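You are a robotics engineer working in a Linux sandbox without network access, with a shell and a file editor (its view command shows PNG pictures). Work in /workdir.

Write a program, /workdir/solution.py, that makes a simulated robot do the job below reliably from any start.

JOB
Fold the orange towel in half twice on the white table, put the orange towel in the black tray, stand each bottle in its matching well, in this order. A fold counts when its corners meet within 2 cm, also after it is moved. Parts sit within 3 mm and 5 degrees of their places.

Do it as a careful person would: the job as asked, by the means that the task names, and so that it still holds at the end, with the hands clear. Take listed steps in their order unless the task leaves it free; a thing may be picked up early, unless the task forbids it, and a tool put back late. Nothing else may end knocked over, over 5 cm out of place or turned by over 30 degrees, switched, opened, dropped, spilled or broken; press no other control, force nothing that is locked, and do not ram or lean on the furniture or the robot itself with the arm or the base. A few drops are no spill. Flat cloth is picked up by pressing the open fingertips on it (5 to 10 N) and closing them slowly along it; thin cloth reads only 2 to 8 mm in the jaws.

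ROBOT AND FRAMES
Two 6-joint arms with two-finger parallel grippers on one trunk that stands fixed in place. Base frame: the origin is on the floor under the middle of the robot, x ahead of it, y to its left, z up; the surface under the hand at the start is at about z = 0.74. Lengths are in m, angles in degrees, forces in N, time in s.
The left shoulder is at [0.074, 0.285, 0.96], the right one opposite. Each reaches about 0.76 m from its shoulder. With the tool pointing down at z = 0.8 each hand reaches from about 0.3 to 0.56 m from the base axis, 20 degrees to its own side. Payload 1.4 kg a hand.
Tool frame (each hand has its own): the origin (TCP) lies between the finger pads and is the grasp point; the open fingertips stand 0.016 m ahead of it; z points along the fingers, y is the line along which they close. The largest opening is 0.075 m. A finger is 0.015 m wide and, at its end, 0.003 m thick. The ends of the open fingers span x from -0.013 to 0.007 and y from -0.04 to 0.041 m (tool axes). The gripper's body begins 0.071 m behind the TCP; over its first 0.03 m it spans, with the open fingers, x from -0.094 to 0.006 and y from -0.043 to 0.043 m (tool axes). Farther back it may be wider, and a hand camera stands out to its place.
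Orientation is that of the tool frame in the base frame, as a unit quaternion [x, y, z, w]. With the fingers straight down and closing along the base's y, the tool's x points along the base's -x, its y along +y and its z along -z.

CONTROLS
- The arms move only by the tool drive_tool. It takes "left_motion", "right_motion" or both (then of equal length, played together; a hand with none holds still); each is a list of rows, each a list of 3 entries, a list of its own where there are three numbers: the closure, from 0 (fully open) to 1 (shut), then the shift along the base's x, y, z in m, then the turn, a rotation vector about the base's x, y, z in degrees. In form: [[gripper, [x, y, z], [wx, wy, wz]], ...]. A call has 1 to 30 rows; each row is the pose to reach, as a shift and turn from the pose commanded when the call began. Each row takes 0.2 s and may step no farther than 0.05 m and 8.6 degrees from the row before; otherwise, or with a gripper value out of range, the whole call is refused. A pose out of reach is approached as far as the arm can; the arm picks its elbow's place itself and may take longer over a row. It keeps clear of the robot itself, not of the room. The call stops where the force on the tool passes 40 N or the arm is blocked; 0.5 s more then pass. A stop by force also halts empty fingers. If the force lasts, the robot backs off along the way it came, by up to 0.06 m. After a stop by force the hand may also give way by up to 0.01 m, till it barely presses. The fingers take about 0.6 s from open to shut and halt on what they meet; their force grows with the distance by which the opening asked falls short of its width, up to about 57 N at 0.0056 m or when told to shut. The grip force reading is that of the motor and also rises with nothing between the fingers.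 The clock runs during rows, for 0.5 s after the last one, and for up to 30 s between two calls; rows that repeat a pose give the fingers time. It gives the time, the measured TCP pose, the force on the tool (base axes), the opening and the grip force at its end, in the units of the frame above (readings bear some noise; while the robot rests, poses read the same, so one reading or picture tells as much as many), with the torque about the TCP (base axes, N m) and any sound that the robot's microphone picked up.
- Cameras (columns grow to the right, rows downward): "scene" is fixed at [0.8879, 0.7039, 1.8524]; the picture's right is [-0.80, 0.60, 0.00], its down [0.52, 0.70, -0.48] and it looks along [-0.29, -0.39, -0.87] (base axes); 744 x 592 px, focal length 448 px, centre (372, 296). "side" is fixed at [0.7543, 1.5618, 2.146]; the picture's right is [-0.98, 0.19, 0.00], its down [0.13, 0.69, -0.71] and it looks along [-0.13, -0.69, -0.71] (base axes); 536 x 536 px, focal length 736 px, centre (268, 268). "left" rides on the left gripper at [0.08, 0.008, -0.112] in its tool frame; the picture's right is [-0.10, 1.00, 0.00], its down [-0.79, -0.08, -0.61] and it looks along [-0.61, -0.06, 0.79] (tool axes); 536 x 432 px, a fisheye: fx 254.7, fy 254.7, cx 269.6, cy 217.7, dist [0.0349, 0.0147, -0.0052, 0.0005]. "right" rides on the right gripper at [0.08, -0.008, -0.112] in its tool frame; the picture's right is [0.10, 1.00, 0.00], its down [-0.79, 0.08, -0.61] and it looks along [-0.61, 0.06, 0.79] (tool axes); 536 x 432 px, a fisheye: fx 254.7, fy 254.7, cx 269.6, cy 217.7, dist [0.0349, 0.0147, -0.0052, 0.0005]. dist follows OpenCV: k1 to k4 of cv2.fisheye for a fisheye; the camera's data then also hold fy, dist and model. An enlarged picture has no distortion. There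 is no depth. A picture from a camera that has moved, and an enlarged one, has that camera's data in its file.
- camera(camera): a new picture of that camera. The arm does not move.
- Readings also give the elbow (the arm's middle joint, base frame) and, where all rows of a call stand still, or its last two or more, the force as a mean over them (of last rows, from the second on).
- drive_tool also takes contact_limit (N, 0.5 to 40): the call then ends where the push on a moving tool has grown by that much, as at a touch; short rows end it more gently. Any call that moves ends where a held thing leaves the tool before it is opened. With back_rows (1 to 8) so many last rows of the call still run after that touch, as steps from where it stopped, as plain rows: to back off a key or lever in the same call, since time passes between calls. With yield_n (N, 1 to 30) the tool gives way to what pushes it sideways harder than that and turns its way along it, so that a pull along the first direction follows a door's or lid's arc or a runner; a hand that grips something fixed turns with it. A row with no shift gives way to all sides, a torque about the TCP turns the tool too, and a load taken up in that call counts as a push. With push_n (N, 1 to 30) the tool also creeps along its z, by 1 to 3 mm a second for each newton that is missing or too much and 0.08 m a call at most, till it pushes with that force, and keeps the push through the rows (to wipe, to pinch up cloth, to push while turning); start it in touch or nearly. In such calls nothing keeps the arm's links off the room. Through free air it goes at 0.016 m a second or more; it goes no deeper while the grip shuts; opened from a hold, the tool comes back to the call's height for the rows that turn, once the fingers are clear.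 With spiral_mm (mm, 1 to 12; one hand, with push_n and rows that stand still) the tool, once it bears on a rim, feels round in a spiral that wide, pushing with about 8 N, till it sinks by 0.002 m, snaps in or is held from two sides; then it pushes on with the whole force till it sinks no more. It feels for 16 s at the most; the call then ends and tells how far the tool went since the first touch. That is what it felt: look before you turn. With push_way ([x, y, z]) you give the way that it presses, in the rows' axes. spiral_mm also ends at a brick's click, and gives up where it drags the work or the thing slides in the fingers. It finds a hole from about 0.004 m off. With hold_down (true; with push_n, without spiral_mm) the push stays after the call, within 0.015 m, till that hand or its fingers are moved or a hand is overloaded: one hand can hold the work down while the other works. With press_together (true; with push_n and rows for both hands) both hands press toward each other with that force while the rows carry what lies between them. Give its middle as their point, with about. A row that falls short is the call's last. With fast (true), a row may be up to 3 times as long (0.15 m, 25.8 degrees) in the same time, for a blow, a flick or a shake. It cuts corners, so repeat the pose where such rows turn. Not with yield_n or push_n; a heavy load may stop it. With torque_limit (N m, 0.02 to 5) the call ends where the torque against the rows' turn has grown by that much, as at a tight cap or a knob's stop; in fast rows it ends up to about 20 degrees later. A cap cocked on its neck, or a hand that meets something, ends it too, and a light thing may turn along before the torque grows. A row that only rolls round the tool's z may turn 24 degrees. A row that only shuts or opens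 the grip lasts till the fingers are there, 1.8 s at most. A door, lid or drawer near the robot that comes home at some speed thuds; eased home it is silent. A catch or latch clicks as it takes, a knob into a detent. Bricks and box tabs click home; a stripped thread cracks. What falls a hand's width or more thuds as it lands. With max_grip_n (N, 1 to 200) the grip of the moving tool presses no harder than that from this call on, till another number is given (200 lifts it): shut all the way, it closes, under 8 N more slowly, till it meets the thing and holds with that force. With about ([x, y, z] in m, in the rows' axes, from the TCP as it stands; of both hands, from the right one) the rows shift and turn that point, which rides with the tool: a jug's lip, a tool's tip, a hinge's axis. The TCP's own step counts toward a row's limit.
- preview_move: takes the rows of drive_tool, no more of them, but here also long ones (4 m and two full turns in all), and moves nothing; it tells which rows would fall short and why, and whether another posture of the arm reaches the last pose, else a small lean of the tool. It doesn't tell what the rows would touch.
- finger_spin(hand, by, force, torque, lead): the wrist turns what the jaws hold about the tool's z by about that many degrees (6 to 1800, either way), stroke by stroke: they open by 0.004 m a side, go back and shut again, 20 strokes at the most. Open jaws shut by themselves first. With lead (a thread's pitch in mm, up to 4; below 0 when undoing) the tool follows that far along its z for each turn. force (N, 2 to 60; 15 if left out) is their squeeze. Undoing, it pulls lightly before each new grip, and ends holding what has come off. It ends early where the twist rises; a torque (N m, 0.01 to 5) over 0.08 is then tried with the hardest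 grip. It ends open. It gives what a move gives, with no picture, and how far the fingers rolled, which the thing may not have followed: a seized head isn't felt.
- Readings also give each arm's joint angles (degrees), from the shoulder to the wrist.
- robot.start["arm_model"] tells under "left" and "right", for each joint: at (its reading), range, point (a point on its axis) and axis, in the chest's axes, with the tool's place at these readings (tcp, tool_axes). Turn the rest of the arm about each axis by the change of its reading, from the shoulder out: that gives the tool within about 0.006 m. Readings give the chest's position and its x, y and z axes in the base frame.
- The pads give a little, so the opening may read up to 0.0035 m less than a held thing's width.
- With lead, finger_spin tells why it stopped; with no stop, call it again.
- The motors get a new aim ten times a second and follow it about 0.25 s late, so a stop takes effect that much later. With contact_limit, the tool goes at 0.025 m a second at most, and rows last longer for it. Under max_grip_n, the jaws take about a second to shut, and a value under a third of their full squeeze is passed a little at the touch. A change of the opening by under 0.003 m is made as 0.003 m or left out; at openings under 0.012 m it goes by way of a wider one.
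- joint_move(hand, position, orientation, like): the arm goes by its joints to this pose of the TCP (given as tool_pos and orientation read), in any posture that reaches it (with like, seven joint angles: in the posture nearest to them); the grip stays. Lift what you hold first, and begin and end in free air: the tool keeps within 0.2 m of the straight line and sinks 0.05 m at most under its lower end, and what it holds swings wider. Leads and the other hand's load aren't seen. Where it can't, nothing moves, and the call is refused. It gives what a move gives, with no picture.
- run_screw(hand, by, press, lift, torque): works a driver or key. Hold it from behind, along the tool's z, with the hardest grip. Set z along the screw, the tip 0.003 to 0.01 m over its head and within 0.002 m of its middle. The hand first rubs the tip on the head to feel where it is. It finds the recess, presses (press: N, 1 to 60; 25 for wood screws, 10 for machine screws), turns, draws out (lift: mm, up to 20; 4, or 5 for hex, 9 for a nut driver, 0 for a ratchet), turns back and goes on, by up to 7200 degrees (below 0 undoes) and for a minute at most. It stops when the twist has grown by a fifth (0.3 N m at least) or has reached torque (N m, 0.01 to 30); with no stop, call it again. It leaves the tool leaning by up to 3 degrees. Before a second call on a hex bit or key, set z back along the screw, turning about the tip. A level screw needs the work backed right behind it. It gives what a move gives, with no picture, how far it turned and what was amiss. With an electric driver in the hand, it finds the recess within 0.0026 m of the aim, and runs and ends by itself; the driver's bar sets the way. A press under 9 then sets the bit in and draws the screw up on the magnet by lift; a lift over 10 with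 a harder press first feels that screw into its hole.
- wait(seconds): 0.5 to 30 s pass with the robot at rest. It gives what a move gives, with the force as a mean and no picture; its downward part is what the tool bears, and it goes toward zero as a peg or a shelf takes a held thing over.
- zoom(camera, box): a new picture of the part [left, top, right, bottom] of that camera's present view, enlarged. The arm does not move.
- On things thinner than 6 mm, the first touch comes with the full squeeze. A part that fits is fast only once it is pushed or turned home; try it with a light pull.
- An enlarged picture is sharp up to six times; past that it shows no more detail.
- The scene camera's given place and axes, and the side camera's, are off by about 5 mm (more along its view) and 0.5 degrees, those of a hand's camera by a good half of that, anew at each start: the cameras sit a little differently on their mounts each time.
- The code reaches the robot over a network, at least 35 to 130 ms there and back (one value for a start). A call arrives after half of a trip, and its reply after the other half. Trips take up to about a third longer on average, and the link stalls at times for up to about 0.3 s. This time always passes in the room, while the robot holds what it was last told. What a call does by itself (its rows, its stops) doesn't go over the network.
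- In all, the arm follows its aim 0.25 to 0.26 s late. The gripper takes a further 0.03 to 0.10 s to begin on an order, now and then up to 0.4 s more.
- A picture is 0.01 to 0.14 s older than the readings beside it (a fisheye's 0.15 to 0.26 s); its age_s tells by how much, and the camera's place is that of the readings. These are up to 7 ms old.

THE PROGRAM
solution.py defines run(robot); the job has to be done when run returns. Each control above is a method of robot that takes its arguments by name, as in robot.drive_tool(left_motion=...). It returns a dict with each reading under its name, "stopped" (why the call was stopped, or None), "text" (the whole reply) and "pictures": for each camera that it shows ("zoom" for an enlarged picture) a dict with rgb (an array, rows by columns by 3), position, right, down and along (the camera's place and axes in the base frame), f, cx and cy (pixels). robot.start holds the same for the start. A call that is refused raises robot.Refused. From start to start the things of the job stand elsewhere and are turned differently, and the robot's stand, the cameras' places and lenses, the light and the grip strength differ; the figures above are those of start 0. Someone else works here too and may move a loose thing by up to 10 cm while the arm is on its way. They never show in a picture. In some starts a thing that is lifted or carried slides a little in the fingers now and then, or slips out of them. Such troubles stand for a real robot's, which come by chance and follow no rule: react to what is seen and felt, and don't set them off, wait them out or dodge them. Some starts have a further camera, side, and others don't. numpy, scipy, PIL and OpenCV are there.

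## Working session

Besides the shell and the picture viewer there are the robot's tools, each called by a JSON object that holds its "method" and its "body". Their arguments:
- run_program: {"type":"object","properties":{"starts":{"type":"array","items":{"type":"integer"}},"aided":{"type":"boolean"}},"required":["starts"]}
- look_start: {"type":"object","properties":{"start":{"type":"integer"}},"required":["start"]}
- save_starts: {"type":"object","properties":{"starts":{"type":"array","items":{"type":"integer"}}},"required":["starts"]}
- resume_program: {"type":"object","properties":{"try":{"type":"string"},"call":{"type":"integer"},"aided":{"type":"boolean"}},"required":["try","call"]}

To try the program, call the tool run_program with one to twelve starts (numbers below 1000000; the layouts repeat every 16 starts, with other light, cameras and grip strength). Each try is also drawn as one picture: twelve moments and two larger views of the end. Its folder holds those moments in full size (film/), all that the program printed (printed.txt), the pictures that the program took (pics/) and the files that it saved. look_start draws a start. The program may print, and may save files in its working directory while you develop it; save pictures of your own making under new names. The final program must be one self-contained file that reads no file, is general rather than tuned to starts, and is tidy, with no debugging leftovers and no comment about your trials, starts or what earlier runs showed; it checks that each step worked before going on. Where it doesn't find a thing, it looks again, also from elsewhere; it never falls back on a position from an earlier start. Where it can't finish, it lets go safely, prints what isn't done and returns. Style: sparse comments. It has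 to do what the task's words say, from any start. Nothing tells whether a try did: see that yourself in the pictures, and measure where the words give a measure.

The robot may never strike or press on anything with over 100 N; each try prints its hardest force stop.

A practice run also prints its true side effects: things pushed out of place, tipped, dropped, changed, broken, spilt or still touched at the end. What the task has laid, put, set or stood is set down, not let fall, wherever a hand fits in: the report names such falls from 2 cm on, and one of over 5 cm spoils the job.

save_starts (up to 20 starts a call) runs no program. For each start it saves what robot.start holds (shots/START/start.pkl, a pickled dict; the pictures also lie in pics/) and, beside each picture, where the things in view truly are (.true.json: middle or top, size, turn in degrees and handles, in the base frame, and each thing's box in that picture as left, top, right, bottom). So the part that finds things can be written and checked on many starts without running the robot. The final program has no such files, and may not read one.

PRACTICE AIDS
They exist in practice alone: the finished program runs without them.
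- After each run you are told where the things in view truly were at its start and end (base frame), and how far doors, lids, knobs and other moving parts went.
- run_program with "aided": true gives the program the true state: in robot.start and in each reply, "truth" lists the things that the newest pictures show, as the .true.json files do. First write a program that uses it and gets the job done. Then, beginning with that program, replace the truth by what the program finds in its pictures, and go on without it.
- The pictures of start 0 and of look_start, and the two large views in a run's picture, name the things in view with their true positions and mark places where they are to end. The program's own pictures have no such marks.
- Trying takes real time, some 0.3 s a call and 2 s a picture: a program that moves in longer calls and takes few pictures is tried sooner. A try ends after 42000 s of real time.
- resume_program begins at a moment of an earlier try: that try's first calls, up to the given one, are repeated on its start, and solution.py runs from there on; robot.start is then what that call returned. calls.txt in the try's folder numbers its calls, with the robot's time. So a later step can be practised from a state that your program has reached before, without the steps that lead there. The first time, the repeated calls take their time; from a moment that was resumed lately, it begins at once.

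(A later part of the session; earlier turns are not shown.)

```bash
cd /workdir; cat src/c_*.py src/d_*.py
```

```text
SIZES = {'green': (0.021, 0.09), 'yellow': (0.020, 0.10), 'blue': (0.018, 0.10), 'red': (0.020, 0.11), 'white': (0.021, 0.11)}
CAP_RADIUS, CAP_HEIGHT, NECK = 0.0127, 0.022, 0.034
TRAY_HALF, RIM, WELL_DEPTH = np.array([0.14, 0.155]), 0.03, 0.026
WELL_PITCH, WELL_ROW, BAY, BAY_HALF = 0.0536, 0.119, -0.033, np.array([0.134, 0.116])
SIDE = 0.357


def hide_hand(view, pos, rot, width):
    for side in (1, -1):
        view.hide(pos + ((FINGER + [0, width / 2, 0]) * [1, side, 1]) @ rot.T, 0.03)
    view.hide(pos + np.array([[0.006, y, z] for y in (-0.055, 0.055) for z in (-0.058, -0.08, -0.11, -0.14)]) @ rot.T)


def hide_plate(view):
    for y in np.arange(-PLATE[1], PLATE[1], 0.04):
        strip = np.array([[x, y + dy, PLATE[2]] for x in np.linspace(0, PLATE[0], 9) for dy in (0, 0.04)])
        strip = strip[unit(strip - view.pos) @ view.rot[:, 2] > 0.2]
        if len(strip) > 2:
            view.hide(strip, 0.005)


def box_rim(half, count=6):
    ends = half * np.array([[1, 1], [-1, 1], [-1, -1], [1, -1], [1, 1]])
    return np.concatenate([np.linspace(a, b, count, endpoint=False) for a, b in zip(ends, ends[1:])])


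class Tray:
    """The tray: its middle at the height of the rim, its turn and the colours of its wells."""

    def __init__(self, middle, yaw, colours=None):
        self.middle, self.rot, self.colours = middle, turn(UP, yaw), colours

    @classmethod
    def find(cls, view, colours=None):
        """Finds the whole tray in a picture, leaning by as much as the camera is out of true."""
        black = view.tint('black')
        rings = cv2.GaussianBlur(1 - black, (0, 0), 2)
        wells = np.array([[(i - 2) * WELL_PITCH + x, WELL_ROW + y, 0] for i in range(5) for x, y in 0.022 * way(np.arange(0, 360, 90))])
        best = (0.0, None, None)
        for yaw, rise in itertools.product(range(-15, 16, 5), (-0.03, 0, 0.03)):
            rot, places = turn(UP, yaw), at(lattice((0.18, -0.36), (0.64, 0.16), 0.009), TABLE + RIM + rise)
            score = view.match([(1, black, at(box_rim(TRAY_HALF - 0.008), 0) @ rot.T), (0.7, rings, wells @ rot.T),
                                (-1, black, at(box_rim(TRAY_HALF + 0.016), -RIM / 2) @ rot.T)], places)
            best = max(best, (score.max(), places.reshape(-1, 3)[score.argmax()], yaw), key=lambda b: b[0])
        if best[0] < 0.6:
            return None
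        tray = cls(best[1], best[2], colours)
        for spread in (0.02, 0.015, 0.008):
            tray.refine(view, tray.sides(view), spread, 0.04)
        if colours is None:
            circles = [tray.circle(i, 0.023, 0, np.arange(0, 360, 15)) for i in range(5)]
            tints = {name: view.sample(view.tint(name), circles).mean(1) for name in SIZES}
            tray.colours = max(itertools.permutations(SIZES), key=lambda order: sum(tints[n][i] for i, n in enumerate(order)))
            if min(tints[n][i] for i, n in enumerate(tray.colours)) < 0.2:
                return None
        whole = tray.refine(view, tray.sides(view) + tray.rings(), 0.004, 0.02) > 0.7
        return tray if whole or colours and tray.refine(view, tray.sides(view), 0.002, 0.01) > 0.75 else None

    def place(self, x, y, z=0.0):
        return self.middle + self.rot @ [x, y, z]

    def well(self, colour):
        return self.place((self.colours.index(colour) - 2) * WELL_PITCH, WELL_ROW)

    def circle(self, i, radius, z, angles):
        return self.place((i - 2) * WELL_PITCH, WELL_ROW) + at(radius * way(angles), z) @ self.rot.T

    def rings(self, colours=SIZES):
        angles, lines = np.linspace(0, 360, 25), []
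        for name in colours:
            i, radius = self.colours.index(name), SIZES[name][0]
            lines += [(self.circle(i, radius + 0.0053, 0, angles), 1), (self.circle(i, radius + 0.001, -0.002, -angles), 1)]
        return lines

    def sides(self, view):
        ends = box_rim(TRAY_HALF, 1)
        eye = (view.pos - self.middle) @ self.rot[:, :2]
        return [(self.middle + at(np.linspace(a, b, 25)[1:-1], -RIM * ((eye - a) @ (a + b) > 0)) @ self.rot.T, -1)
                for a, b in zip(ends, np.roll(ends, -1, 0))]

    def shift_to(self, view, reach):
        """Moves the tray to where the picture best shows the colours of its wells."""
        shifts = at(lattice((-reach, -reach), (reach, reach), 0.002), 0).reshape(-1, 3)
        angles, parts = np.arange(0, 360, 30), []
        for i, name in enumerate(self.colours):
            tint, radius = view.tint(name), SIZES[name][0]
            parts += [(1, tint, self.circle(i, radius + 0.003, 0, angles)), (-0.5, tint, self.circle(i, radius + 0.012, 0.01, angles))]
        self.middle = self.middle + shifts[(view.match(parts, shifts) - 2 * np.linalg.norm(shifts, axis=1)).argmax()]

    def refine(self, view, lines, spread, lean):
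        """Fits some of the tray's lines to the picture and gives the share of them that was found."""
        pivot = np.concatenate([points for points, _ in lines]).mean(0)
        moved = lambda p, x: (p - pivot) @ cv2.Rodrigues(x[3:])[0].T + pivot + x[:3]
        x, found = view.fit(lambda x: [(moved(p, x), sign) for p, sign in lines], [spread] * 3 + [lean, lean, max(lean, 0.02)])
        if found > 0.5:
            self.middle, self.rot = moved(self.middle, x), cv2.Rodrigues(x[3:])[0] @ self.rot
        return found

    def hide_wells(self, view):
        """Marks what the side with the wells may cover."""
        for x in np.arange(-TRAY_HALF[0], TRAY_HALF[0] - 0.01, 0.02):
            view.hide(np.array([self.place(x + dx, y) for dx in (0, 0.02) for y in (WELL_ROW, TRAY_HALF[1])]), 0.01)
        return view

    def gap(self, points):
        """Level distance of points from the tray, below zero within it."""
        return (np.abs((at(points, 0) - self.middle) @ self.rot[:, :2]) - TRAY_HALF).max(-1)


class Bottle:
    """A bottle: the middle of its foot and the way from there to its cap."""

    def __init__(self, colour, foot=None, axis=UP):
        self.colour, self.foot, self.axis = colour, foot, axis
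        self.radius, self.height = SIZES[colour]

    @property
    def upright(self):
        return self.axis[2] > 0.9

    @property
    def frame(self):
        return swing(UP, self.axis) if self.upright else turn(UP, heading(self.axis)) @ turn([0, 1, 0], math.degrees(math.acos(self.axis[2])))

    def point(self, height):
        return self.foot + self.axis * height

    def grip(self, height):
        return self.point(height) + UP * 0.003 * (not self.upright)

    def settled(self, propped):
        """The same bottle squared to the table, unless something may prop it up."""
        if self.axis[2] > (0.998 if propped else 0.9):
            return Bottle(self.colour, self.foot if propped else at(self.foot, TABLE))
        return self if propped else Bottle(self.colour, at(self.foot, TABLE + self.radius), unit(at(self.axis, 0)))

    @staticmethod
    def around(view, foot, axis, radius, heights, angles):
        """Points round the axis, angles counting from the side that faces the camera."""
        rel = view.pos - foot
        front = unit(rel - (rel @ axis)[..., None] * axis)[..., None, :]
        heights, angles = (a.reshape(-1, 1) for a in np.broadcast_arrays(np.array(heights), np.radians(angles)))
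        return heights * axis + radius * (np.cos(angles) * front + np.sin(angles) * np.cross(axis, front))

    def hull(self, view):
        angles = np.arange(0, 360, 30)
        return self.foot + np.concatenate([self.around(view, self.foot, self.axis, r, z, angles) for r, z in
                                           ((self.radius, 0), (self.radius, self.height - NECK), (CAP_RADIUS, self.height))])

    def outline(self, view, foot, axis, sunk=0.0):
        rel = view.pos - foot
        away = np.linalg.norm(np.cross(rel, axis))
        body, cap = (math.degrees(math.acos(min(0.9, r / away))) for r in (self.radius, CAP_RADIUS))
        r, top, neck, span = self.radius, self.height, self.height - CAP_HEIGHT, np.linspace
        shaft = span(sunk + 0.003, top - NECK - 0.002, 9)
        lines = [(r, shaft, body, 0), (r, shaft, -body, 0), (r, top - NECK, span(-body, body, 7), 0),
                 (CAP_RADIUS, span(neck, top, 6), cap, -1), (CAP_RADIUS, span(top, neck, 6), -cap, -1),
                 (CAP_RADIUS, top, span(cap, 360 - cap if rel @ axis > top else -cap, 11), -1),
                 (CAP_RADIUS, neck, span(-cap, cap, 9), -1)]
        if not sunk:
            lines.append((r, 0, span(-body, body if rel @ axis > 0 else body - 360, 13), 0))
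        return [(foot + self.around(view, foot, axis, *line[:3]), line[3]) for line in lines]

    def pattern(self, view, feet, axis, sunk=0.0):
        """The coloured shaft, the black cap and what sets them off, for the bottle with its foot at each of these places."""
        black, tint = view.tint('black'), cv2.morphologyEx(view.tint(self.colour), cv2.MORPH_CLOSE, np.ones((7, 7)))
        ring = lambda *args: self.around(view, feet, axis, *args)
        shaft, top = np.linspace(sunk + 0.012, self.height - NECK + 0.003, 4)[:, None], self.height
        return [(1, tint, ring(self.radius * 0.85, shaft, [-45, 0, 45])),
                (1, black, ring(CAP_RADIUS * 0.7, [[top - 0.014], [top - 0.003]], [-80, 0, 80])),
                (-0.8, black, ring(CAP_RADIUS * 1.6, [top - 0.012, top - 0.012, top + 0.008, top + 0.008], [90, -90, 150, -150])),
                (-0.1 if self.colour == 'white' else -0.5, tint, ring(self.radius * 1.4, shaft, [-90, 90]))]

    def shows(self, view, sunk=0.0):
        """How fully both shaft and cap are seen in their colours."""
        feet = self.foot[None]
        return min(view.match([part], feet, 0.35)[0] for part in self.pattern(view, feet, self.axis, sunk)[:2])

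    def search(self, view, places, axes=(UP,)):
        """Yields the matches among these places with their scores, the best first."""
        places = places.reshape(-1, 3)
        feet = [places + UP * self.radius * (1 - axis[2]) - at(axis, 0) * self.height / 2 for axis in axes]
        scores = np.array([view.match(self.pattern(view, foot, axis), foot) for foot, axis in zip(feet, axes)])
        while scores.max() > 0:
            i, j = np.unravel_index(scores.argmax(), scores.shape)
            yield scores[i, j], Bottle(self.colour, feet[i][j], axes[i])
            scores[:, np.linalg.norm(places - places[j], axis=1) < 0.03] = 0

    def refine(self, view, spread=0.005, lean=0.02, sunk=0.0):
        """Fits the outline to the picture and gives the share of it that was found."""
        across = unit(np.cross(self.axis, view.pos - self.foot))
        middle = self.point(self.height / 2)

        def pose(x):
            axis = unit(self.axis + x[3] * across + x[4] * np.cross(self.axis, across))
            return middle + x[:3] - axis * self.height / 2, axis

        return self._fit(view, pose, [spread, spread, min(spread, 0.005 + lean / 30), lean, lean], sunk)

    def refine_held(self, view, pos, rot, slack):
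        """As refine, for a bottle that can only slide between the pads and swivel on them."""
        def pose(x):
            swivel = cv2.Rodrigues(rot @ [x[3], x[4], 0])[0]
            return pos + swivel @ (self.point(x[2]) - pos) + rot @ [x[0], x[1], 0], swivel @ self.axis

        return self._fit(view, pose, [0.001 + 0.0003 * slack, 0.002, 0.0015 * slack, 0.004, 0.007 * slack ** 1.6])

    def _fit(self, view, pose, spreads, sunk=0.0):
        x, found = view.fit(lambda x: self.outline(view, *pose(x), sunk), spreads)
        if found > 0.5:
            self.foot, self.axis = pose(x)
        return found

    def gap(self, points):
        """Distance of points from the bottle's surface."""
        rel = points - self.foot
        along = rel @ self.axis
        out = np.linalg.norm(rel - along[..., None] * self.axis, axis=-1)
        gaps = [np.hypot(np.maximum(out - r, 0), np.maximum(np.maximum(along - top, -along), 0)) + np.minimum(np.maximum(out - r, along - top), 0)
                for r, top in ((self.radius, self.height - NECK + 0.004), (CAP_RADIUS, self.height))]
        return np.minimum(*gaps)


class Kinematics:
    """Closed-form reach of one arm, with lengths taken from the arm model."""

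    def __init__(self, model, chest):
        p, axes = np.array(model['point']), np.array(model['axis'])
        self.base, self.height = p[0][:2] + chest[:2], p[1][2] + chest[2]
        self.offset = dist(p[1][:2], p[0][:2])
        self.upper, self.fore = dist(p[3], p[1]), dist(p[4], p[3])
        self.kink = model['at'][3] - math.degrees(math.acos(unit(p[3] - p[1]) @ unit(p[4] - p[3])))
        centre = p[6] + axes[6] * ((p[5] - p[6]) @ axes[6])
        self.wrist = dist(centre, p[4])
        self.centre = np.array(model['tool_axes']) @ (centre - np.array(model['tcp']))

    def angles(self, pos, rot):
        """The six joints' angles for a pose, in radians, and how far the arm could still stretch."""
        w = pos + rot @ self.centre
        slew = math.atan2(w[1] - self.base[1], w[0] - self.base[0])
        c, s = math.cos(slew), math.sin(slew)
        x, y, z = (np.array([[c, s, 0], [-s, c, 0], [0, 0, 1]]) @ rot).T
        pitch = math.atan2(z[0], z[2]) % (2 * math.pi)
        out = math.hypot(w[0] - self.base[0], w[1] - self.base[1]) - self.offset - self.wrist * math.sin(pitch)
        up = w[2] - self.height - self.wrist * math.cos(pitch)
        span = math.hypot(out, up)
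        bend = math.acos(max(-1, min(1, (span ** 2 - self.upper ** 2 - self.fore ** 2) / (2 * self.upper * self.fore))))
        shoulder = math.atan2(out, up) - math.atan2(self.fore * math.sin(bend), self.upper + self.fore * math.cos(bend))
        roll = -math.atan2(*(v[0] * math.cos(pitch) - v[2] * math.sin(pitch) for v in (y, x)))
        side = -math.atan2(z[1], math.hypot(z[0], z[2]))
        return np.array([slew, shoulder, bend, pitch - shoulder - bend, side, roll]), self.upper + self.fore - span

    def pose(self, angles):
        links, slopes = np.array([self.upper, self.fore, self.wrist]), np.cumsum(angles[1:4])
        slew = cv2.Rodrigues(UP * angles[0])[0]
        rot = slew
        for axis in ([0, slopes[2], 0.0], [angles[4], 0, 0.0], [0.0, 0, angles[5]]):
            rot = rot @ cv2.Rodrigues(np.array(axis))[0]
        w = slew @ [self.offset + links @ np.sin(slopes), 0, self.height + links @ np.cos(slopes)]
        return w + [*self.base, 0] - rot @ self.centre, rot

    def offset_pose(self, pos, rot, offsets):
        """The pose that results when the joints stand off by so much."""
        angles = self.angles(pos, rot)[0]
        moved, turned = self.pose(angles + offsets)
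        return pos + moved - self.pose(angles)[0], turned

    def margin(self, pos, rot, offsets, most_roll):
        """Room left to the nearest limit, in degrees or, for the stretch, millimetres."""
        angles, stretch = self.angles(pos, rot)
        slew, shoulder, bend, wrist, side, roll = np.degrees(angles - offsets)
        return min(1000 * stretch, 170 - bend - self.kink, 88 - abs(wrist - self.kink), 88 - abs(side), most_roll - abs(roll),
                   118 - shoulder, shoulder + 60, 120 - abs(slew))


def between(a, b, t):
    """A pose between two; the hand turns about the vertical the way that faces away from the robot."""
    first, last = (Rot.from_matrix(pose[1] @ DOWN_POSE).as_euler('YXZ') for pose in (a, b))
    if angle(a[1], b[1]) < 60:
        rot = Rot.from_rotvec(Rot.from_matrix(b[1] @ a[1].T).as_rotvec() * t).as_matrix() @ a[1]
    else:
        rot = Rot.from_euler('YXZ', first + (last - first) * t).as_matrix() @ DOWN_POSE
    return a[0] + (b[0] - a[0]) * t, rot


class Arm:
    """One arm: keeps the commanded pose, turns paths into rows and looks through the hand's camera."""

    def __init__(self, rig, hand):
        self.rig, self.hand = rig, hand
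        start = rig.robot.start
        self.kin = Kinematics(start['arm_model'][hand], np.array(start['chest position']))
        self.white, self.floor = balance(start['pictures'][hand]['rgb']), TABLE
        self.offsets, self.mount, self.calibrated = np.zeros(6), np.zeros(3), 0.85
        self.aim, self.aim_rot, self.grip = self.pos, self.rot, closure(self.width)

    def true(self, pos, rot, sign=1):
        """A pose as read with the joints' offsets taken out or, with sign -1, the other way round."""
        return self.kin.offset_pose(pos, rot, sign * self.offsets)

    def correct(self, offsets):
        aim = self.true(self.aim, self.aim_rot, -1)
        self.offsets = offsets
        self.aim, self.aim_rot = self.true(*aim)

    def margin(self, pos, rot, most_roll=124):
        return self.kin.margin(pos, rot, self.offsets, most_roll)

    @property
    def read(self):
        last = self.rig.last
        return np.array(last[self.hand + '_tool_pos'], float), Rot.from_quat(last[self.hand + '_orientation']).as_matrix()

    @property
    def pos(self):
        return self.true(*self.read)[0]

    @property
    def rot(self):
        return self.true(*self.read)[1]

    @property
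    def width(self):
        return float(self.rig.last[self.hand + '_width'])

    @property
    def force(self):
        return np.array(self.rig.last[self.hand + '_contact_force'], float)

    @property
    def tips(self):
        return self.pos + self.rot @ TIPS

    @property
    def lowest(self):
        return self.tips[2] - np.abs(self.rot[2, :2]) @ [TIP_HALF, self.width / 2]

    def radial(self, point):
        return heading(point[:2] - self.kin.base)

    def eased(self, point, rot, need=16, about=TIPS):
        """The pose that puts a point of the tool here, leaned and rolled no more than the reach asks for."""
        best = (-1e9, None)
        for deg in sorted(range(-30, 80, 2), key=abs):
            lean = leaning(self.radial(point), deg) @ rot
            roll = math.degrees(self.kin.angles(point - lean @ about, lean)[0][5] - self.offsets[5])
            lean = lean @ turn(UP, np.clip(roll, -116, 116) - roll)
            pos = point - lean @ about
            best = max(best, (self.margin(pos, lean, 134) - 0.02 * abs(deg), (pos, lean)), key=lambda b: b[0])
            if best[0] > need:
                break
        return best[1]

    def steps(self, path, step=0.04, count=None):
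        """Poses one row apart along a path of (position, rotation)."""
        poses, a = [], (self.aim, self.aim_rot)
        for b in path:
            n = count or max(1, math.ceil(dist(a[0], b[0]) / step - 1e-6), math.ceil(angle(a[1], b[1]) / 7.4))
            while True:
                leg = [between(a, b, i / n) for i in range(n + 1)]
                if max(angle(u[1], v[1]) for u, v in zip(leg, leg[1:])) <= 7.5:
                    break
                n += 1
            poses, a = poses + leg[1:], b
        return poses

    def rows(self, poses):
        """The rows for these poses; the grip may be a list of closures, of which the last one stays."""
        origin, turned = self.true(self.aim, self.aim_rot, -1)
        grips = np.concatenate([np.atleast_1d(self.grip), np.full(len(poses), np.ravel(self.grip)[-1])])
        self.grip = float(grips[-1])
        return [[float(grip), (pos - origin).tolist(), Rot.from_matrix(rot @ turned.T).as_rotvec(degrees=True).tolist()]
                for grip, (pos, rot) in zip(grips, (self.true(*pose, -1) for pose in poses))]

    def follow(self, path, step=0.04, **options):
        return self.rig.play({self: self.steps(path, step)}, **options)

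    def shift(self, by, step=0.02, **options):
        return self.follow([(self.aim + by, self.aim_rot)], step, **options)

    def nudge(self, by, turned=np.eye(3), rise=0.02):
        """Corrects the pose by coming at it anew from above and from one side, so that the joints' friction always acts alike."""
        aim, rot = self.aim + by, turned @ self.aim_rot
        out = at(aim[:2] - self.kin.base, 0)
        aside = 0.01 * (np.cross(UP, out) - out)
        return self.follow([(aim + UP * rise + aside, rot), (aim + UP * rise * 0.6, rot), (aim, rot)], 0.012)

    def travel(self, pos, rot, width=None):
        """Goes to a pose by way of a height that is clear of all things."""
        if width is not None:
            self.grip = closure(width)
        a, b = (self.aim, self.aim_rot), (pos, rot)
        if dist(a[0][:2], b[0][:2]) > 0.03 or angle(a[1], b[1]) > 25:
            corners = [a] + [(at(p, max(p[2], TABLE + 0.17 + 0.06 * abs(r[2, 0]))), r) for p, r in (a, b)] + [b]
        else:
            corners = [a, b]
        path = []
        for u, v in zip(corners, corners[1:]):
            n = math.ceil(max(dist(u[0], v[0]) / 0.04, angle(u[1], v[1]) / 6.5) - 1e-3)
            path += [self.eased(*between(u, v, (i + 1) / n), 10, np.zeros(3)) for i in range(n)]
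        return self.follow(path[:-1] + [b], 0.044)

    def open(self, width, rows=2, **options):
        self.grip = closure(width)
        return self.rig.play({self: [(self.aim, self.aim_rot)] * rows}, **options)

    def shut_along(self, poses, lead, **options):
        """Shuts the fingers evenly along these poses; they are told to be shut some rows before the last."""
        self.grip = np.minimum(np.linspace(self.grip, 1 + (1 - self.grip) * lead / (len(poses) - lead), len(poses) + 1)[1:], 1)
        return self.rig.play({self: poses}, **options) or self.open(0, 5)

    def look(self, box=None, rest=True):
        if rest:
            self.rig.wait()
        robot = self.rig.robot
        pic = robot.zoom(camera=self.hand, box=box)['pictures']['zoom'] if box else robot.camera(camera=self.hand)['pictures'][self.hand]
        view, (pos, rot) = View(pic, self.white), self.read
        view.pos, view.rot = self.pos + self.rot @ ((view.pos - pos) @ rot + self.mount), self.rot @ rot.T @ view.rot
        if not box and self.width > 0.055 and self.calibrated < 0.95:
            self.calibrate(view)
        hide_hand(view, self.pos, self.rot, self.width)
        hide_plate(view)
        return view

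    @staticmethod
    def coverage(points, pos, rot):
        """The share of these points that the camera sees past the fingers from a pose."""
        rays = unit((points - pos) @ rot - CAMERA)
        ahead = np.degrees(np.arctan2(-rays[:, 0], rays[:, 2]))
        return (ramp(ahead, -10, -4) * ramp(ahead, np.where(np.abs(rays[:, 1]) < 0.17, 48, 32), 26) * (np.abs(rays[:, 1]) < 0.7)).mean()

    def overlook(self, points):
        """Looks at these points from where the camera best takes them in."""
        middle, best = points.mean(0), (-1e9, None)
        for back, z, tilt, spin in itertools.product(np.arange(-0.06, 0.31, 0.03), np.arange(0.93, 1.14, 0.025),
                                                     range(0, 46, 5), (0, -30, 30)):
            out = self.radial(middle)
            pos, rot = at(middle[:2] - back * way(out), z), leaning(out, tilt) @ tool_rot(out + spin)
            if pos[0] < 0.2 or self.margin(pos, rot) < 12:
                continue
            eye = pos + rot @ CAMERA - middle
            slant = math.degrees(math.acos(unit(eye)[2]))
            score = self.coverage(points, pos, rot) - 0.003 * slant - 0.2 * np.linalg.norm(eye) - 0.0003 * abs(spin)
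            best = max(best, (score, (pos, rot)), key=lambda b: b[0])
        self.travel(*best[1], MAX_OPEN)
        return self.look()

    def peer(self, point, out, half):
        """An enlarged picture of what lies round a point, taken aslant from this side of it."""
        best, points = (-1e9, None), at(point[:2] + box_rim(np.array([half, half]), 2), point[2])
        for rise, spin, ahead, aside in itertools.product((50, 60, 70), range(-100, 101, 25), range(-20, 41, 10), range(-30, 31, 15)):
            eye = point + 0.27 * at(out * way(rise)[0], way(rise)[1])
            rot = leaning(self.radial(eye), ahead) @ leaning(self.radial(eye) + 90, aside) @ tool_rot(self.radial(eye) + spin)
            pos = eye - rot @ CAMERA
            if pos[0] > 0.24:
                score = min(self.margin(pos, rot), 14) + 30 * self.coverage(points, pos, rot) - 0.2 * rise - 0.03 * (abs(ahead) + abs(aside))
                best = max(best, (score, (pos, rot)), key=lambda b: b[0])
        self.travel(*best[1], MAX_OPEN)
        view = self.look()
        middle, span = view.project(point), np.array([1.24, 1]) * view.f * half / 0.24
        return view, self.look(np.clip([middle - span, middle + span], 0, view.rgb.shape[1::-1]).round().astype(int).ravel().tolist(), False)

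    def vantages(self, points, count):
        """Poses that all have these points in view and differ as much as they can."""
        draws, poses = np.random.default_rng(0).uniform(-1, 1, (3000, 6)), []
        for x, y, z, spin, ahead, aside in draws:
            pos = at(points.mean(0)[:2] + [0.17 * x - 0.05, 0.28 * y], 1.01 + 0.08 * z)
            out = self.radial(pos)
            rot = leaning(out, 20 + 25 * ahead) @ leaning(out + 90, 25 * aside) @ tool_rot(out + 70 * spin)
            if pos[0] > 0.23 and self.margin(pos, rot) > 14:
                poses.append((self.coverage(points, pos, rot), pos, rot))
        poses = [pose[1:] for pose in sorted(poses, key=lambda pose: -pose[0])[:40]]
        angles = np.array([self.kin.angles(*pose)[0] for pose in poses]) * [1, 1, 1, 1, 1, 0.3]
        chosen = [0]
        while len(chosen) < count:
            chosen.append(np.linalg.norm(angles[:, None] - angles[chosen], axis=-1).min(1).argmax())
        return [poses[i] for i in chosen]

    def calibrate(self, view):
        """Measures how the camera sits on its mount from the outline of the open fingers."""
        corners = np.array([[-0.0186, 0.0228], [0.0022, 0.0043], [0.0019, 0.0014], [-0.0074, 0.0013], [-0.0327, 0.0062]])
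        edge = np.concatenate([np.linspace(a, b, 4, endpoint=False) for a, b in zip(corners, corners[1:])])
        edge, pos, rot = at(edge + [0, self.width / 2], TIPS[2]), self.pos, self.rot
        x, found = view.fit(lambda x: [(pos + (e + at(x, 0)) @ rot.T, 1) for e in (edge[::-1], edge * [1, -1, 1])], [0.003, 0.003])
        if found > self.calibrated:
            self.mount, self.calibrated = self.mount - at(x, 0), found
            view.pos = view.pos - rot @ at(x, 0)
            LOG('mount', self.hand, 1000 * self.mount, found)

    def park(self):
        side = math.copysign(1, self.kin.base[1])
        self.travel(*self.eased(np.array([0.28, 0.42 * side, 0.98]), tool_rot(20 * side)), MAX_OPEN)


class Rig:
    """Both arms and the latest readings."""

    def __init__(self, robot):
        self.robot, self.last = robot, robot.start
        self.left, self.right = Arm(self, 'left'), Arm(self, 'right')

    def play(self, plans, **options):
        """Runs poses on one or both arms; tells whether they got there."""
        n = max(len(poses) for poses in plans.values())
        for i in range(0, n, 30):
            parts = {arm: (poses + poses[-1:] * n)[i:min(n, i + 30)] for arm, poses in plans.items()}
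            self.last = self.robot.drive_tool(**options, **{arm.hand + '_motion': arm.rows(poses) for arm, poses in parts.items()})
            arrived, short = not self.last['stopped'], 'out of reach' in self.last['text']
            for arm, poses in parts.items():
                arm.aim, arm.aim_rot = poses[-1]
                astray = dist(arm.pos, arm.aim) > (0.012 if short else 0.045) or angle(arm.rot, arm.aim_rot) > (3 if short else 12)
                LOG('call', arm, astray)
                if astray or self.last['stopped']:
                    arm.aim, arm.aim_rot, arrived = arm.pos, arm.rot, False
            if not arrived:
                return False
        return True

    def together(self, paths, step=0.03, **options):
        """Moves both arms through paths of equally many legs, leg by leg in step."""
        plans, start = {arm: [] for arm in paths}, {arm: (arm.aim, arm.aim_rot) for arm in paths}
        for legs in zip(*paths.values()):
            n = max(len(arm.steps([leg], step)) for arm, leg in zip(paths, legs))
            for arm, leg in zip(paths, legs):
                plans[arm] += arm.steps([leg], count=n)
                arm.aim, arm.aim_rot = leg
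        for arm in paths:
            arm.aim, arm.aim_rot = start[arm]
        return self.play(plans, **options)

    def wait(self):
        self.last = self.robot.wait(seconds=0.5)
```

```bash
cd /workdir; cat src/e_*.py
```

```text
Corner = namedtuple('Corner', 'tip out clean opening')
DIAGONALS = {'NR': 225, 'NL': 135, 'FL': 45, 'FR': 315}
ONE_LAYER, TWO_LAYERS, ROLLED = np.array([[0.001, 0.005], [0.002, 0.008], [0.005, 0.01]])


class Shape:
    """The outline of the towel as it lies, running anticlockwise, and its corners."""
    STEP = 0.002

    def __init__(self, rim, hidden, area):
        self.rim, self.hidden, self.area = rim, hidden, area
        self.middle = (rim.min(0) + rim.max(0)) / 2
        self.corners = self._corners()

    @classmethod
    def find(cls, view, middle, half=0.42, z=TABLE + 0.005):
        cell = half / 220
        grid = at(lattice(middle[:2] - half, middle[:2] + half, cell), z)
        seen = (view.sample(view.clear, grid) > 0.5).astype(np.uint8)
        seen[[0, -1]], seen[:, [0, -1]] = 0, 0
        cloth = cv2.GaussianBlur(view.sample(view.tint('orange'), grid), (0, 0), 1.0) * seen > 0.5
        rims = cv2.findContours(cloth.astype(np.uint8), cv2.RETR_EXTERNAL, cv2.CHAIN_APPROX_NONE)[0]
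        rim = max(rims, key=cv2.contourArea, default=None)
        if rim is None or cv2.contourArea(rim) < 400:
            return None
        cols, rows = rim[::-1, 0].T
        points, hidden = grid[rows, cols, :2], cv2.erode(seen, np.ones((5, 5), np.uint8))[rows, cols] == 0
        points = (np.roll(points, 1, 0) + points + np.roll(points, -1, 0)) / 3
        run = np.concatenate([[0], np.cumsum(np.linalg.norm(np.diff(points, axis=0), axis=1))])
        even = np.stack([np.interp(np.arange(0, run[-1], cls.STEP), run, c) for c in (*points.T, hidden)], -1)
        return cls(even[:, :2], even[:, 2] > 0, cv2.contourArea(rim) * cell ** 2)

    def _corners(self):
        n = len(self.rim)
        back, ahead = (unit(np.roll(self.rim, k, 0) - self.rim) for k in (10, -10))
        bend = np.degrees(np.arctan2(back[:, 1] * ahead[:, 0] - back[:, 0] * ahead[:, 1], (back * ahead).sum(1))) % 360
        corners = []
        for i in np.flatnonzero((bend < 150) & (bend <= np.min([np.roll(bend, k) for k in range(-10, 11)], 0))):
            if self.hidden[np.arange(i - 6, i + 7) % n].any():
                continue
            arms, rough = [], 0.0
            for side in (-1, 1):
                index = (i + side * np.arange(3, 26)) % n
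                points = self.rim[index[~self.hidden[index]]]
                arms.append(unit(points[len(points) // 2:].mean(0) - points[:len(points) // 2].mean(0)))
                rough = max(rough, np.abs((points - points.mean(0)) @ [-arms[-1][1], arms[-1][0]]).max())
            opening = (heading(arms[0]) - heading(arms[1])) % 360
            clean = ramp(abs(opening - 88), 32, 10) * ramp(rough, 0.005, 0.0018)
            corners.append(Corner(self.rim[i], -way(heading(arms[1]) + opening / 2), float(clean), opening))
        return [corner for corner in corners if corner.opening < 160]

    def masked(self, point):
        return (np.linalg.norm(self.rim[self.hidden] - point, axis=1) < 0.05).any()

    def extreme(self, out):
        """The part of the outline that lies farthest in one direction, as a corner."""
        reach = np.where(self.hidden, -9, self.rim @ out)
        return Corner(self.rim[reach > reach.max() - 0.003].mean(0), out, 0.0, 170.0)

    def corner(self, toward):
        """What serves best as the corner that points about this way."""
        out = way(toward)
        return max(self.corners + [self.extreme(out)],
                   key=lambda c: c.clean + 0.4 * ramp(c.opening, 150, 100) + 0.8 * c.out @ out + 10 * c.tip @ out)

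    @property
    def quad(self):
        return {name: self.corner(out) for name, out in DIAGONALS.items()}

    @property
    def flat(self):
        """Whether it shows four square corners a full side apart, with straight edges between them."""
        corners = list(self.quad.values())
        return all(a.clean > 0.25 and abs(dist(a.tip, b.tip) - SIDE) < 0.033 and self.strays(b.tip, a.tip) < 0.017
                   for a, b in zip(corners, corners[1:] + corners[:1]))

    def oblong(self):
        """The corners of the least rectangle round it, near right, near left, far left, far right, and how full that is."""
        middle, size, spin = cv2.minAreaRect(self.rim.astype(np.float32))
        box = cv2.boxPoints((middle, size, spin)).astype(float)
        return np.array([box[(box @ way(out)).argmax()] for out in (225, 135, 45, 315)]), self.area / (size[0] * size[1])

    def strays(self, a, b):
        """How far the outline departs from the straight line, on its way from one point to another."""
        i, j = (np.linalg.norm(self.rim - p, axis=1).argmin() for p in (a, b))
        index = np.arange(i, i + (j - i) % len(self.rim) + 1) % len(self.rim)
        return np.abs((self.rim[index] - a) @ way(heading(b - a) + 90))[~self.hidden[index]].max(initial=0)


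def tip_near(view, guess, out, z, radius, band=1.0):
    """The outermost bit of towel around a point, or None where the towel does not end there; z gives its lower and upper face."""
    grid = lattice(guess - radius, guess + radius, 0.001)
    around = (np.linalg.norm(grid - guess, axis=-1) < radius) & (np.abs((grid - guess) @ [-out[1], out[0]]) < band)
    cloth = np.all([view.sample(view.tint('orange'), at(grid, level)) > 0.5 for level in z], 0) & around
    count, labels, stats, _ = cv2.connectedComponentsWithStats(cv2.morphologyEx(cloth.astype(np.uint8), cv2.MORPH_OPEN, np.ones((3, 3), np.uint8)))
    if count < 2 or stats[1:, cv2.CC_STAT_AREA].max() < 30:
        return None
    points = grid[labels == 1 + stats[1:, cv2.CC_STAT_AREA].argmax()]
    reach = points @ out
    tip = points[reach > reach.max() - 0.0012].mean(0)
    return tip if dist(tip, guess) < radius - 0.004 and view.sample(view.clear, at([tip + 0.004 * out], z[1]))[0] > 0.5 else None


def edge_near(view, guess, out, z, radius):
    """Where the towel ends on the line through a point."""
    seen = tip_near(view, guess, out, z, radius, 0.004)
    return None if seen is None else guess + out * ((seen - guess) @ out)


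def corner_near(view, guess, out, z, radius):
    """Where the outermost edges of a corner would meet, whichever layer they belong to."""
    guess = tip_near(view, guess, out, z, radius)
    if guess is None:
        return None
    sides = way(heading(out) + np.array([45, -45]))
    edges = [edge_near(view, guess - 0.022 * other, side, z, 0.025) for side, other in (sides, sides[::-1])]
    return guess + sum(side * ((edge - guess) @ side) for side, edge in zip(sides, edges) if edge is not None)


def grip_rot(arm, point, yaw, slack=(0,), bank=np.eye(3), least=-20):
    """A turn of the hand that reaches the table here and closes about across yaw, or None."""
    best = (-1e9, None)
    for off, tilt in itertools.product(slack, range(least, 43, 4)):
        rot = bank @ tool_rot(yaw + off, tilt)
        margin = min(arm.margin(at(point, z) - rot @ TIPS, rot) for z in (TABLE - 0.012, TABLE + 0.05))
        score = min(margin, 25) - 0.1 * abs(tilt) - 0.1 * abs(wrap(off, 180)) - 0.01 * abs(wrap(yaw + off - arm.radial(point)))
        best = max(best, (score, rot, margin), key=lambda b: b[0])
    return best[1] if best[2] > 14 else None


def scoop_rot(arm, point, inward, yaw, bank=25):
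    """As grip_rot, banked so that the outer finger stands on the table and the inner one over the towel."""
    return grip_rot(arm, point, yaw, (0, -10, 10), leaning(heading(inward), bank))


def pinch(arm, corner, offset, rot, width, locate, within=0.003, faces=ONE_LAYER, press=None):
    """Presses the open fingertips down at an offset from a corner of the towel and shuts them along the table.

    Gives the corner and where the fingers met. The corner is measured anew close by, unless it is too ragged for that (locate is None).
    """
    if rot is None:
        raise Setback('the towel is out of reach')
    drop = abs(rot[2, 1]) * width / 2
    pose = lambda xy, z: (at(xy, z + drop + abs(rot[2, 0]) * TIP_HALF) - rot @ TIPS, rot)
    hover = corner.tip + offset - 0.015 * rot[:2, 0]
    arm.travel(*arm.eased(at(hover, TABLE + 0.1), rot), width)
    arm.follow([arm.eased(at(hover, TABLE + 0.05 + drop), rot, 12)], 0.03)
    view = arm.look()
    seen = locate and locate(view, corner.tip, corner.out, arm.floor + faces, 0.045)
    tip = corner.tip if seen is None else seen
    beyond, *inside = view.sample(view.tint('orange'), at(tip - corner.out * np.array([[-0.035], [0.02], [0.04], [0.06]]), TABLE))
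    if max(inside) < 0.5 or locate and beyond > 0.5:
        raise Setback('the towel is not where it was')
    LOG('hover', arm.hand, 1000 * (tip - corner.tip))
    give = float(np.clip(0.06 * dist(tip, arm.kin.base) ** 2, 0.005, 0.012))
    aim, deep = tip + offset + (arm.aim - arm.pos)[:2], np.clip(arm.floor, TABLE - 0.003, TABLE + 0.003) - give - 0.001
    for attempt in range(4):
        arm.follow([pose(aim, deep + 0.04)], 0.02)
        arm.follow([pose(aim, deep)], 0.008)
        view = locate and arm.look()
        if abs(arm.lowest - TABLE) > 0.025:
            raise Setback('the hand did not get down to the table')
        arm.floor = arm.lowest
        seen = locate and locate(view, tip, corner.out, arm.floor + faces, 0.03)
        tip = tip if seen is None else seen
        miss = tip + offset - arm.tips[:2]
        LOG('touch', arm.hand, 'floor', arm.floor, 'miss', 1000 * miss, seen is None, rig_force(arm))
        if attempt == 3 or np.linalg.norm(miss) < within and arm.floor - deep > give / 2:
            break
        aim, deep = aim + miss, min(arm.floor - give, TABLE)
        arm.shift(UP * (arm.floor + 0.025 - deep))
    wanted = press or (8 if drop < 0.003 else 3)
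    if arm.force[2] > wanted + 5:
        deep = max(deep, arm.floor - max(0.003, (arm.floor - deep) * (wanted + 3) / arm.force[2]))
    for _ in range(3):
        if arm.force[2] > wanted:
            break
        deep, before = deep - 0.004, arm.floor
        arm.follow([pose(aim, deep)])
        arm.floor = arm.lowest
        if before - arm.floor < 0.0015:
            break
    shut = arm.shut_along([pose(aim, deep - drop * ramp(row, 0.5, 10)) for row in range(1, 14)], 3, max_grip_n=40)
    grip = arm.tips[:2]
    LOG('shut', arm.hand, 1000 * (arm.tips - at(tip + offset, arm.floor)), rig_force(arm))
    arm.follow([pose(aim, arm.floor + 0.025 - drop)], 0.02)
    LOG('held', arm.hand, arm.width)
    if not shut or arm.width < 0.001:
        raise Setback('the fingers did not catch the towel')
    return tip, grip


def scoop(arm, corner, offset, rot, width, locate, faces):
    """A pinch with a banked hand, tried up to three times, each a little otherwise."""
    closing = rot[:2, 1] * np.sign(rot[:2, 1] @ offset)
    for left, deeper, bank in ((2, 0, 0), (1, 0.003, -2), (0, 0, 2)):
        try:
            return pinch(arm, corner, offset + deeper * closing, leaning(heading(closing), bank) @ rot, width, locate, faces=faces)
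        except Setback as setback:
            LOG('setback', setback)
            let_go(arm)
            if not left:
                raise


def let_go(arm, width=0.04, back=np.zeros(2)):
    arm.open(width, max_grip_n=200)
    arm.shift(at(back, 0.015))
    arm.travel(*arm.eased(at(arm.tips, TABLE + 0.12), arm.aim_rot))
```

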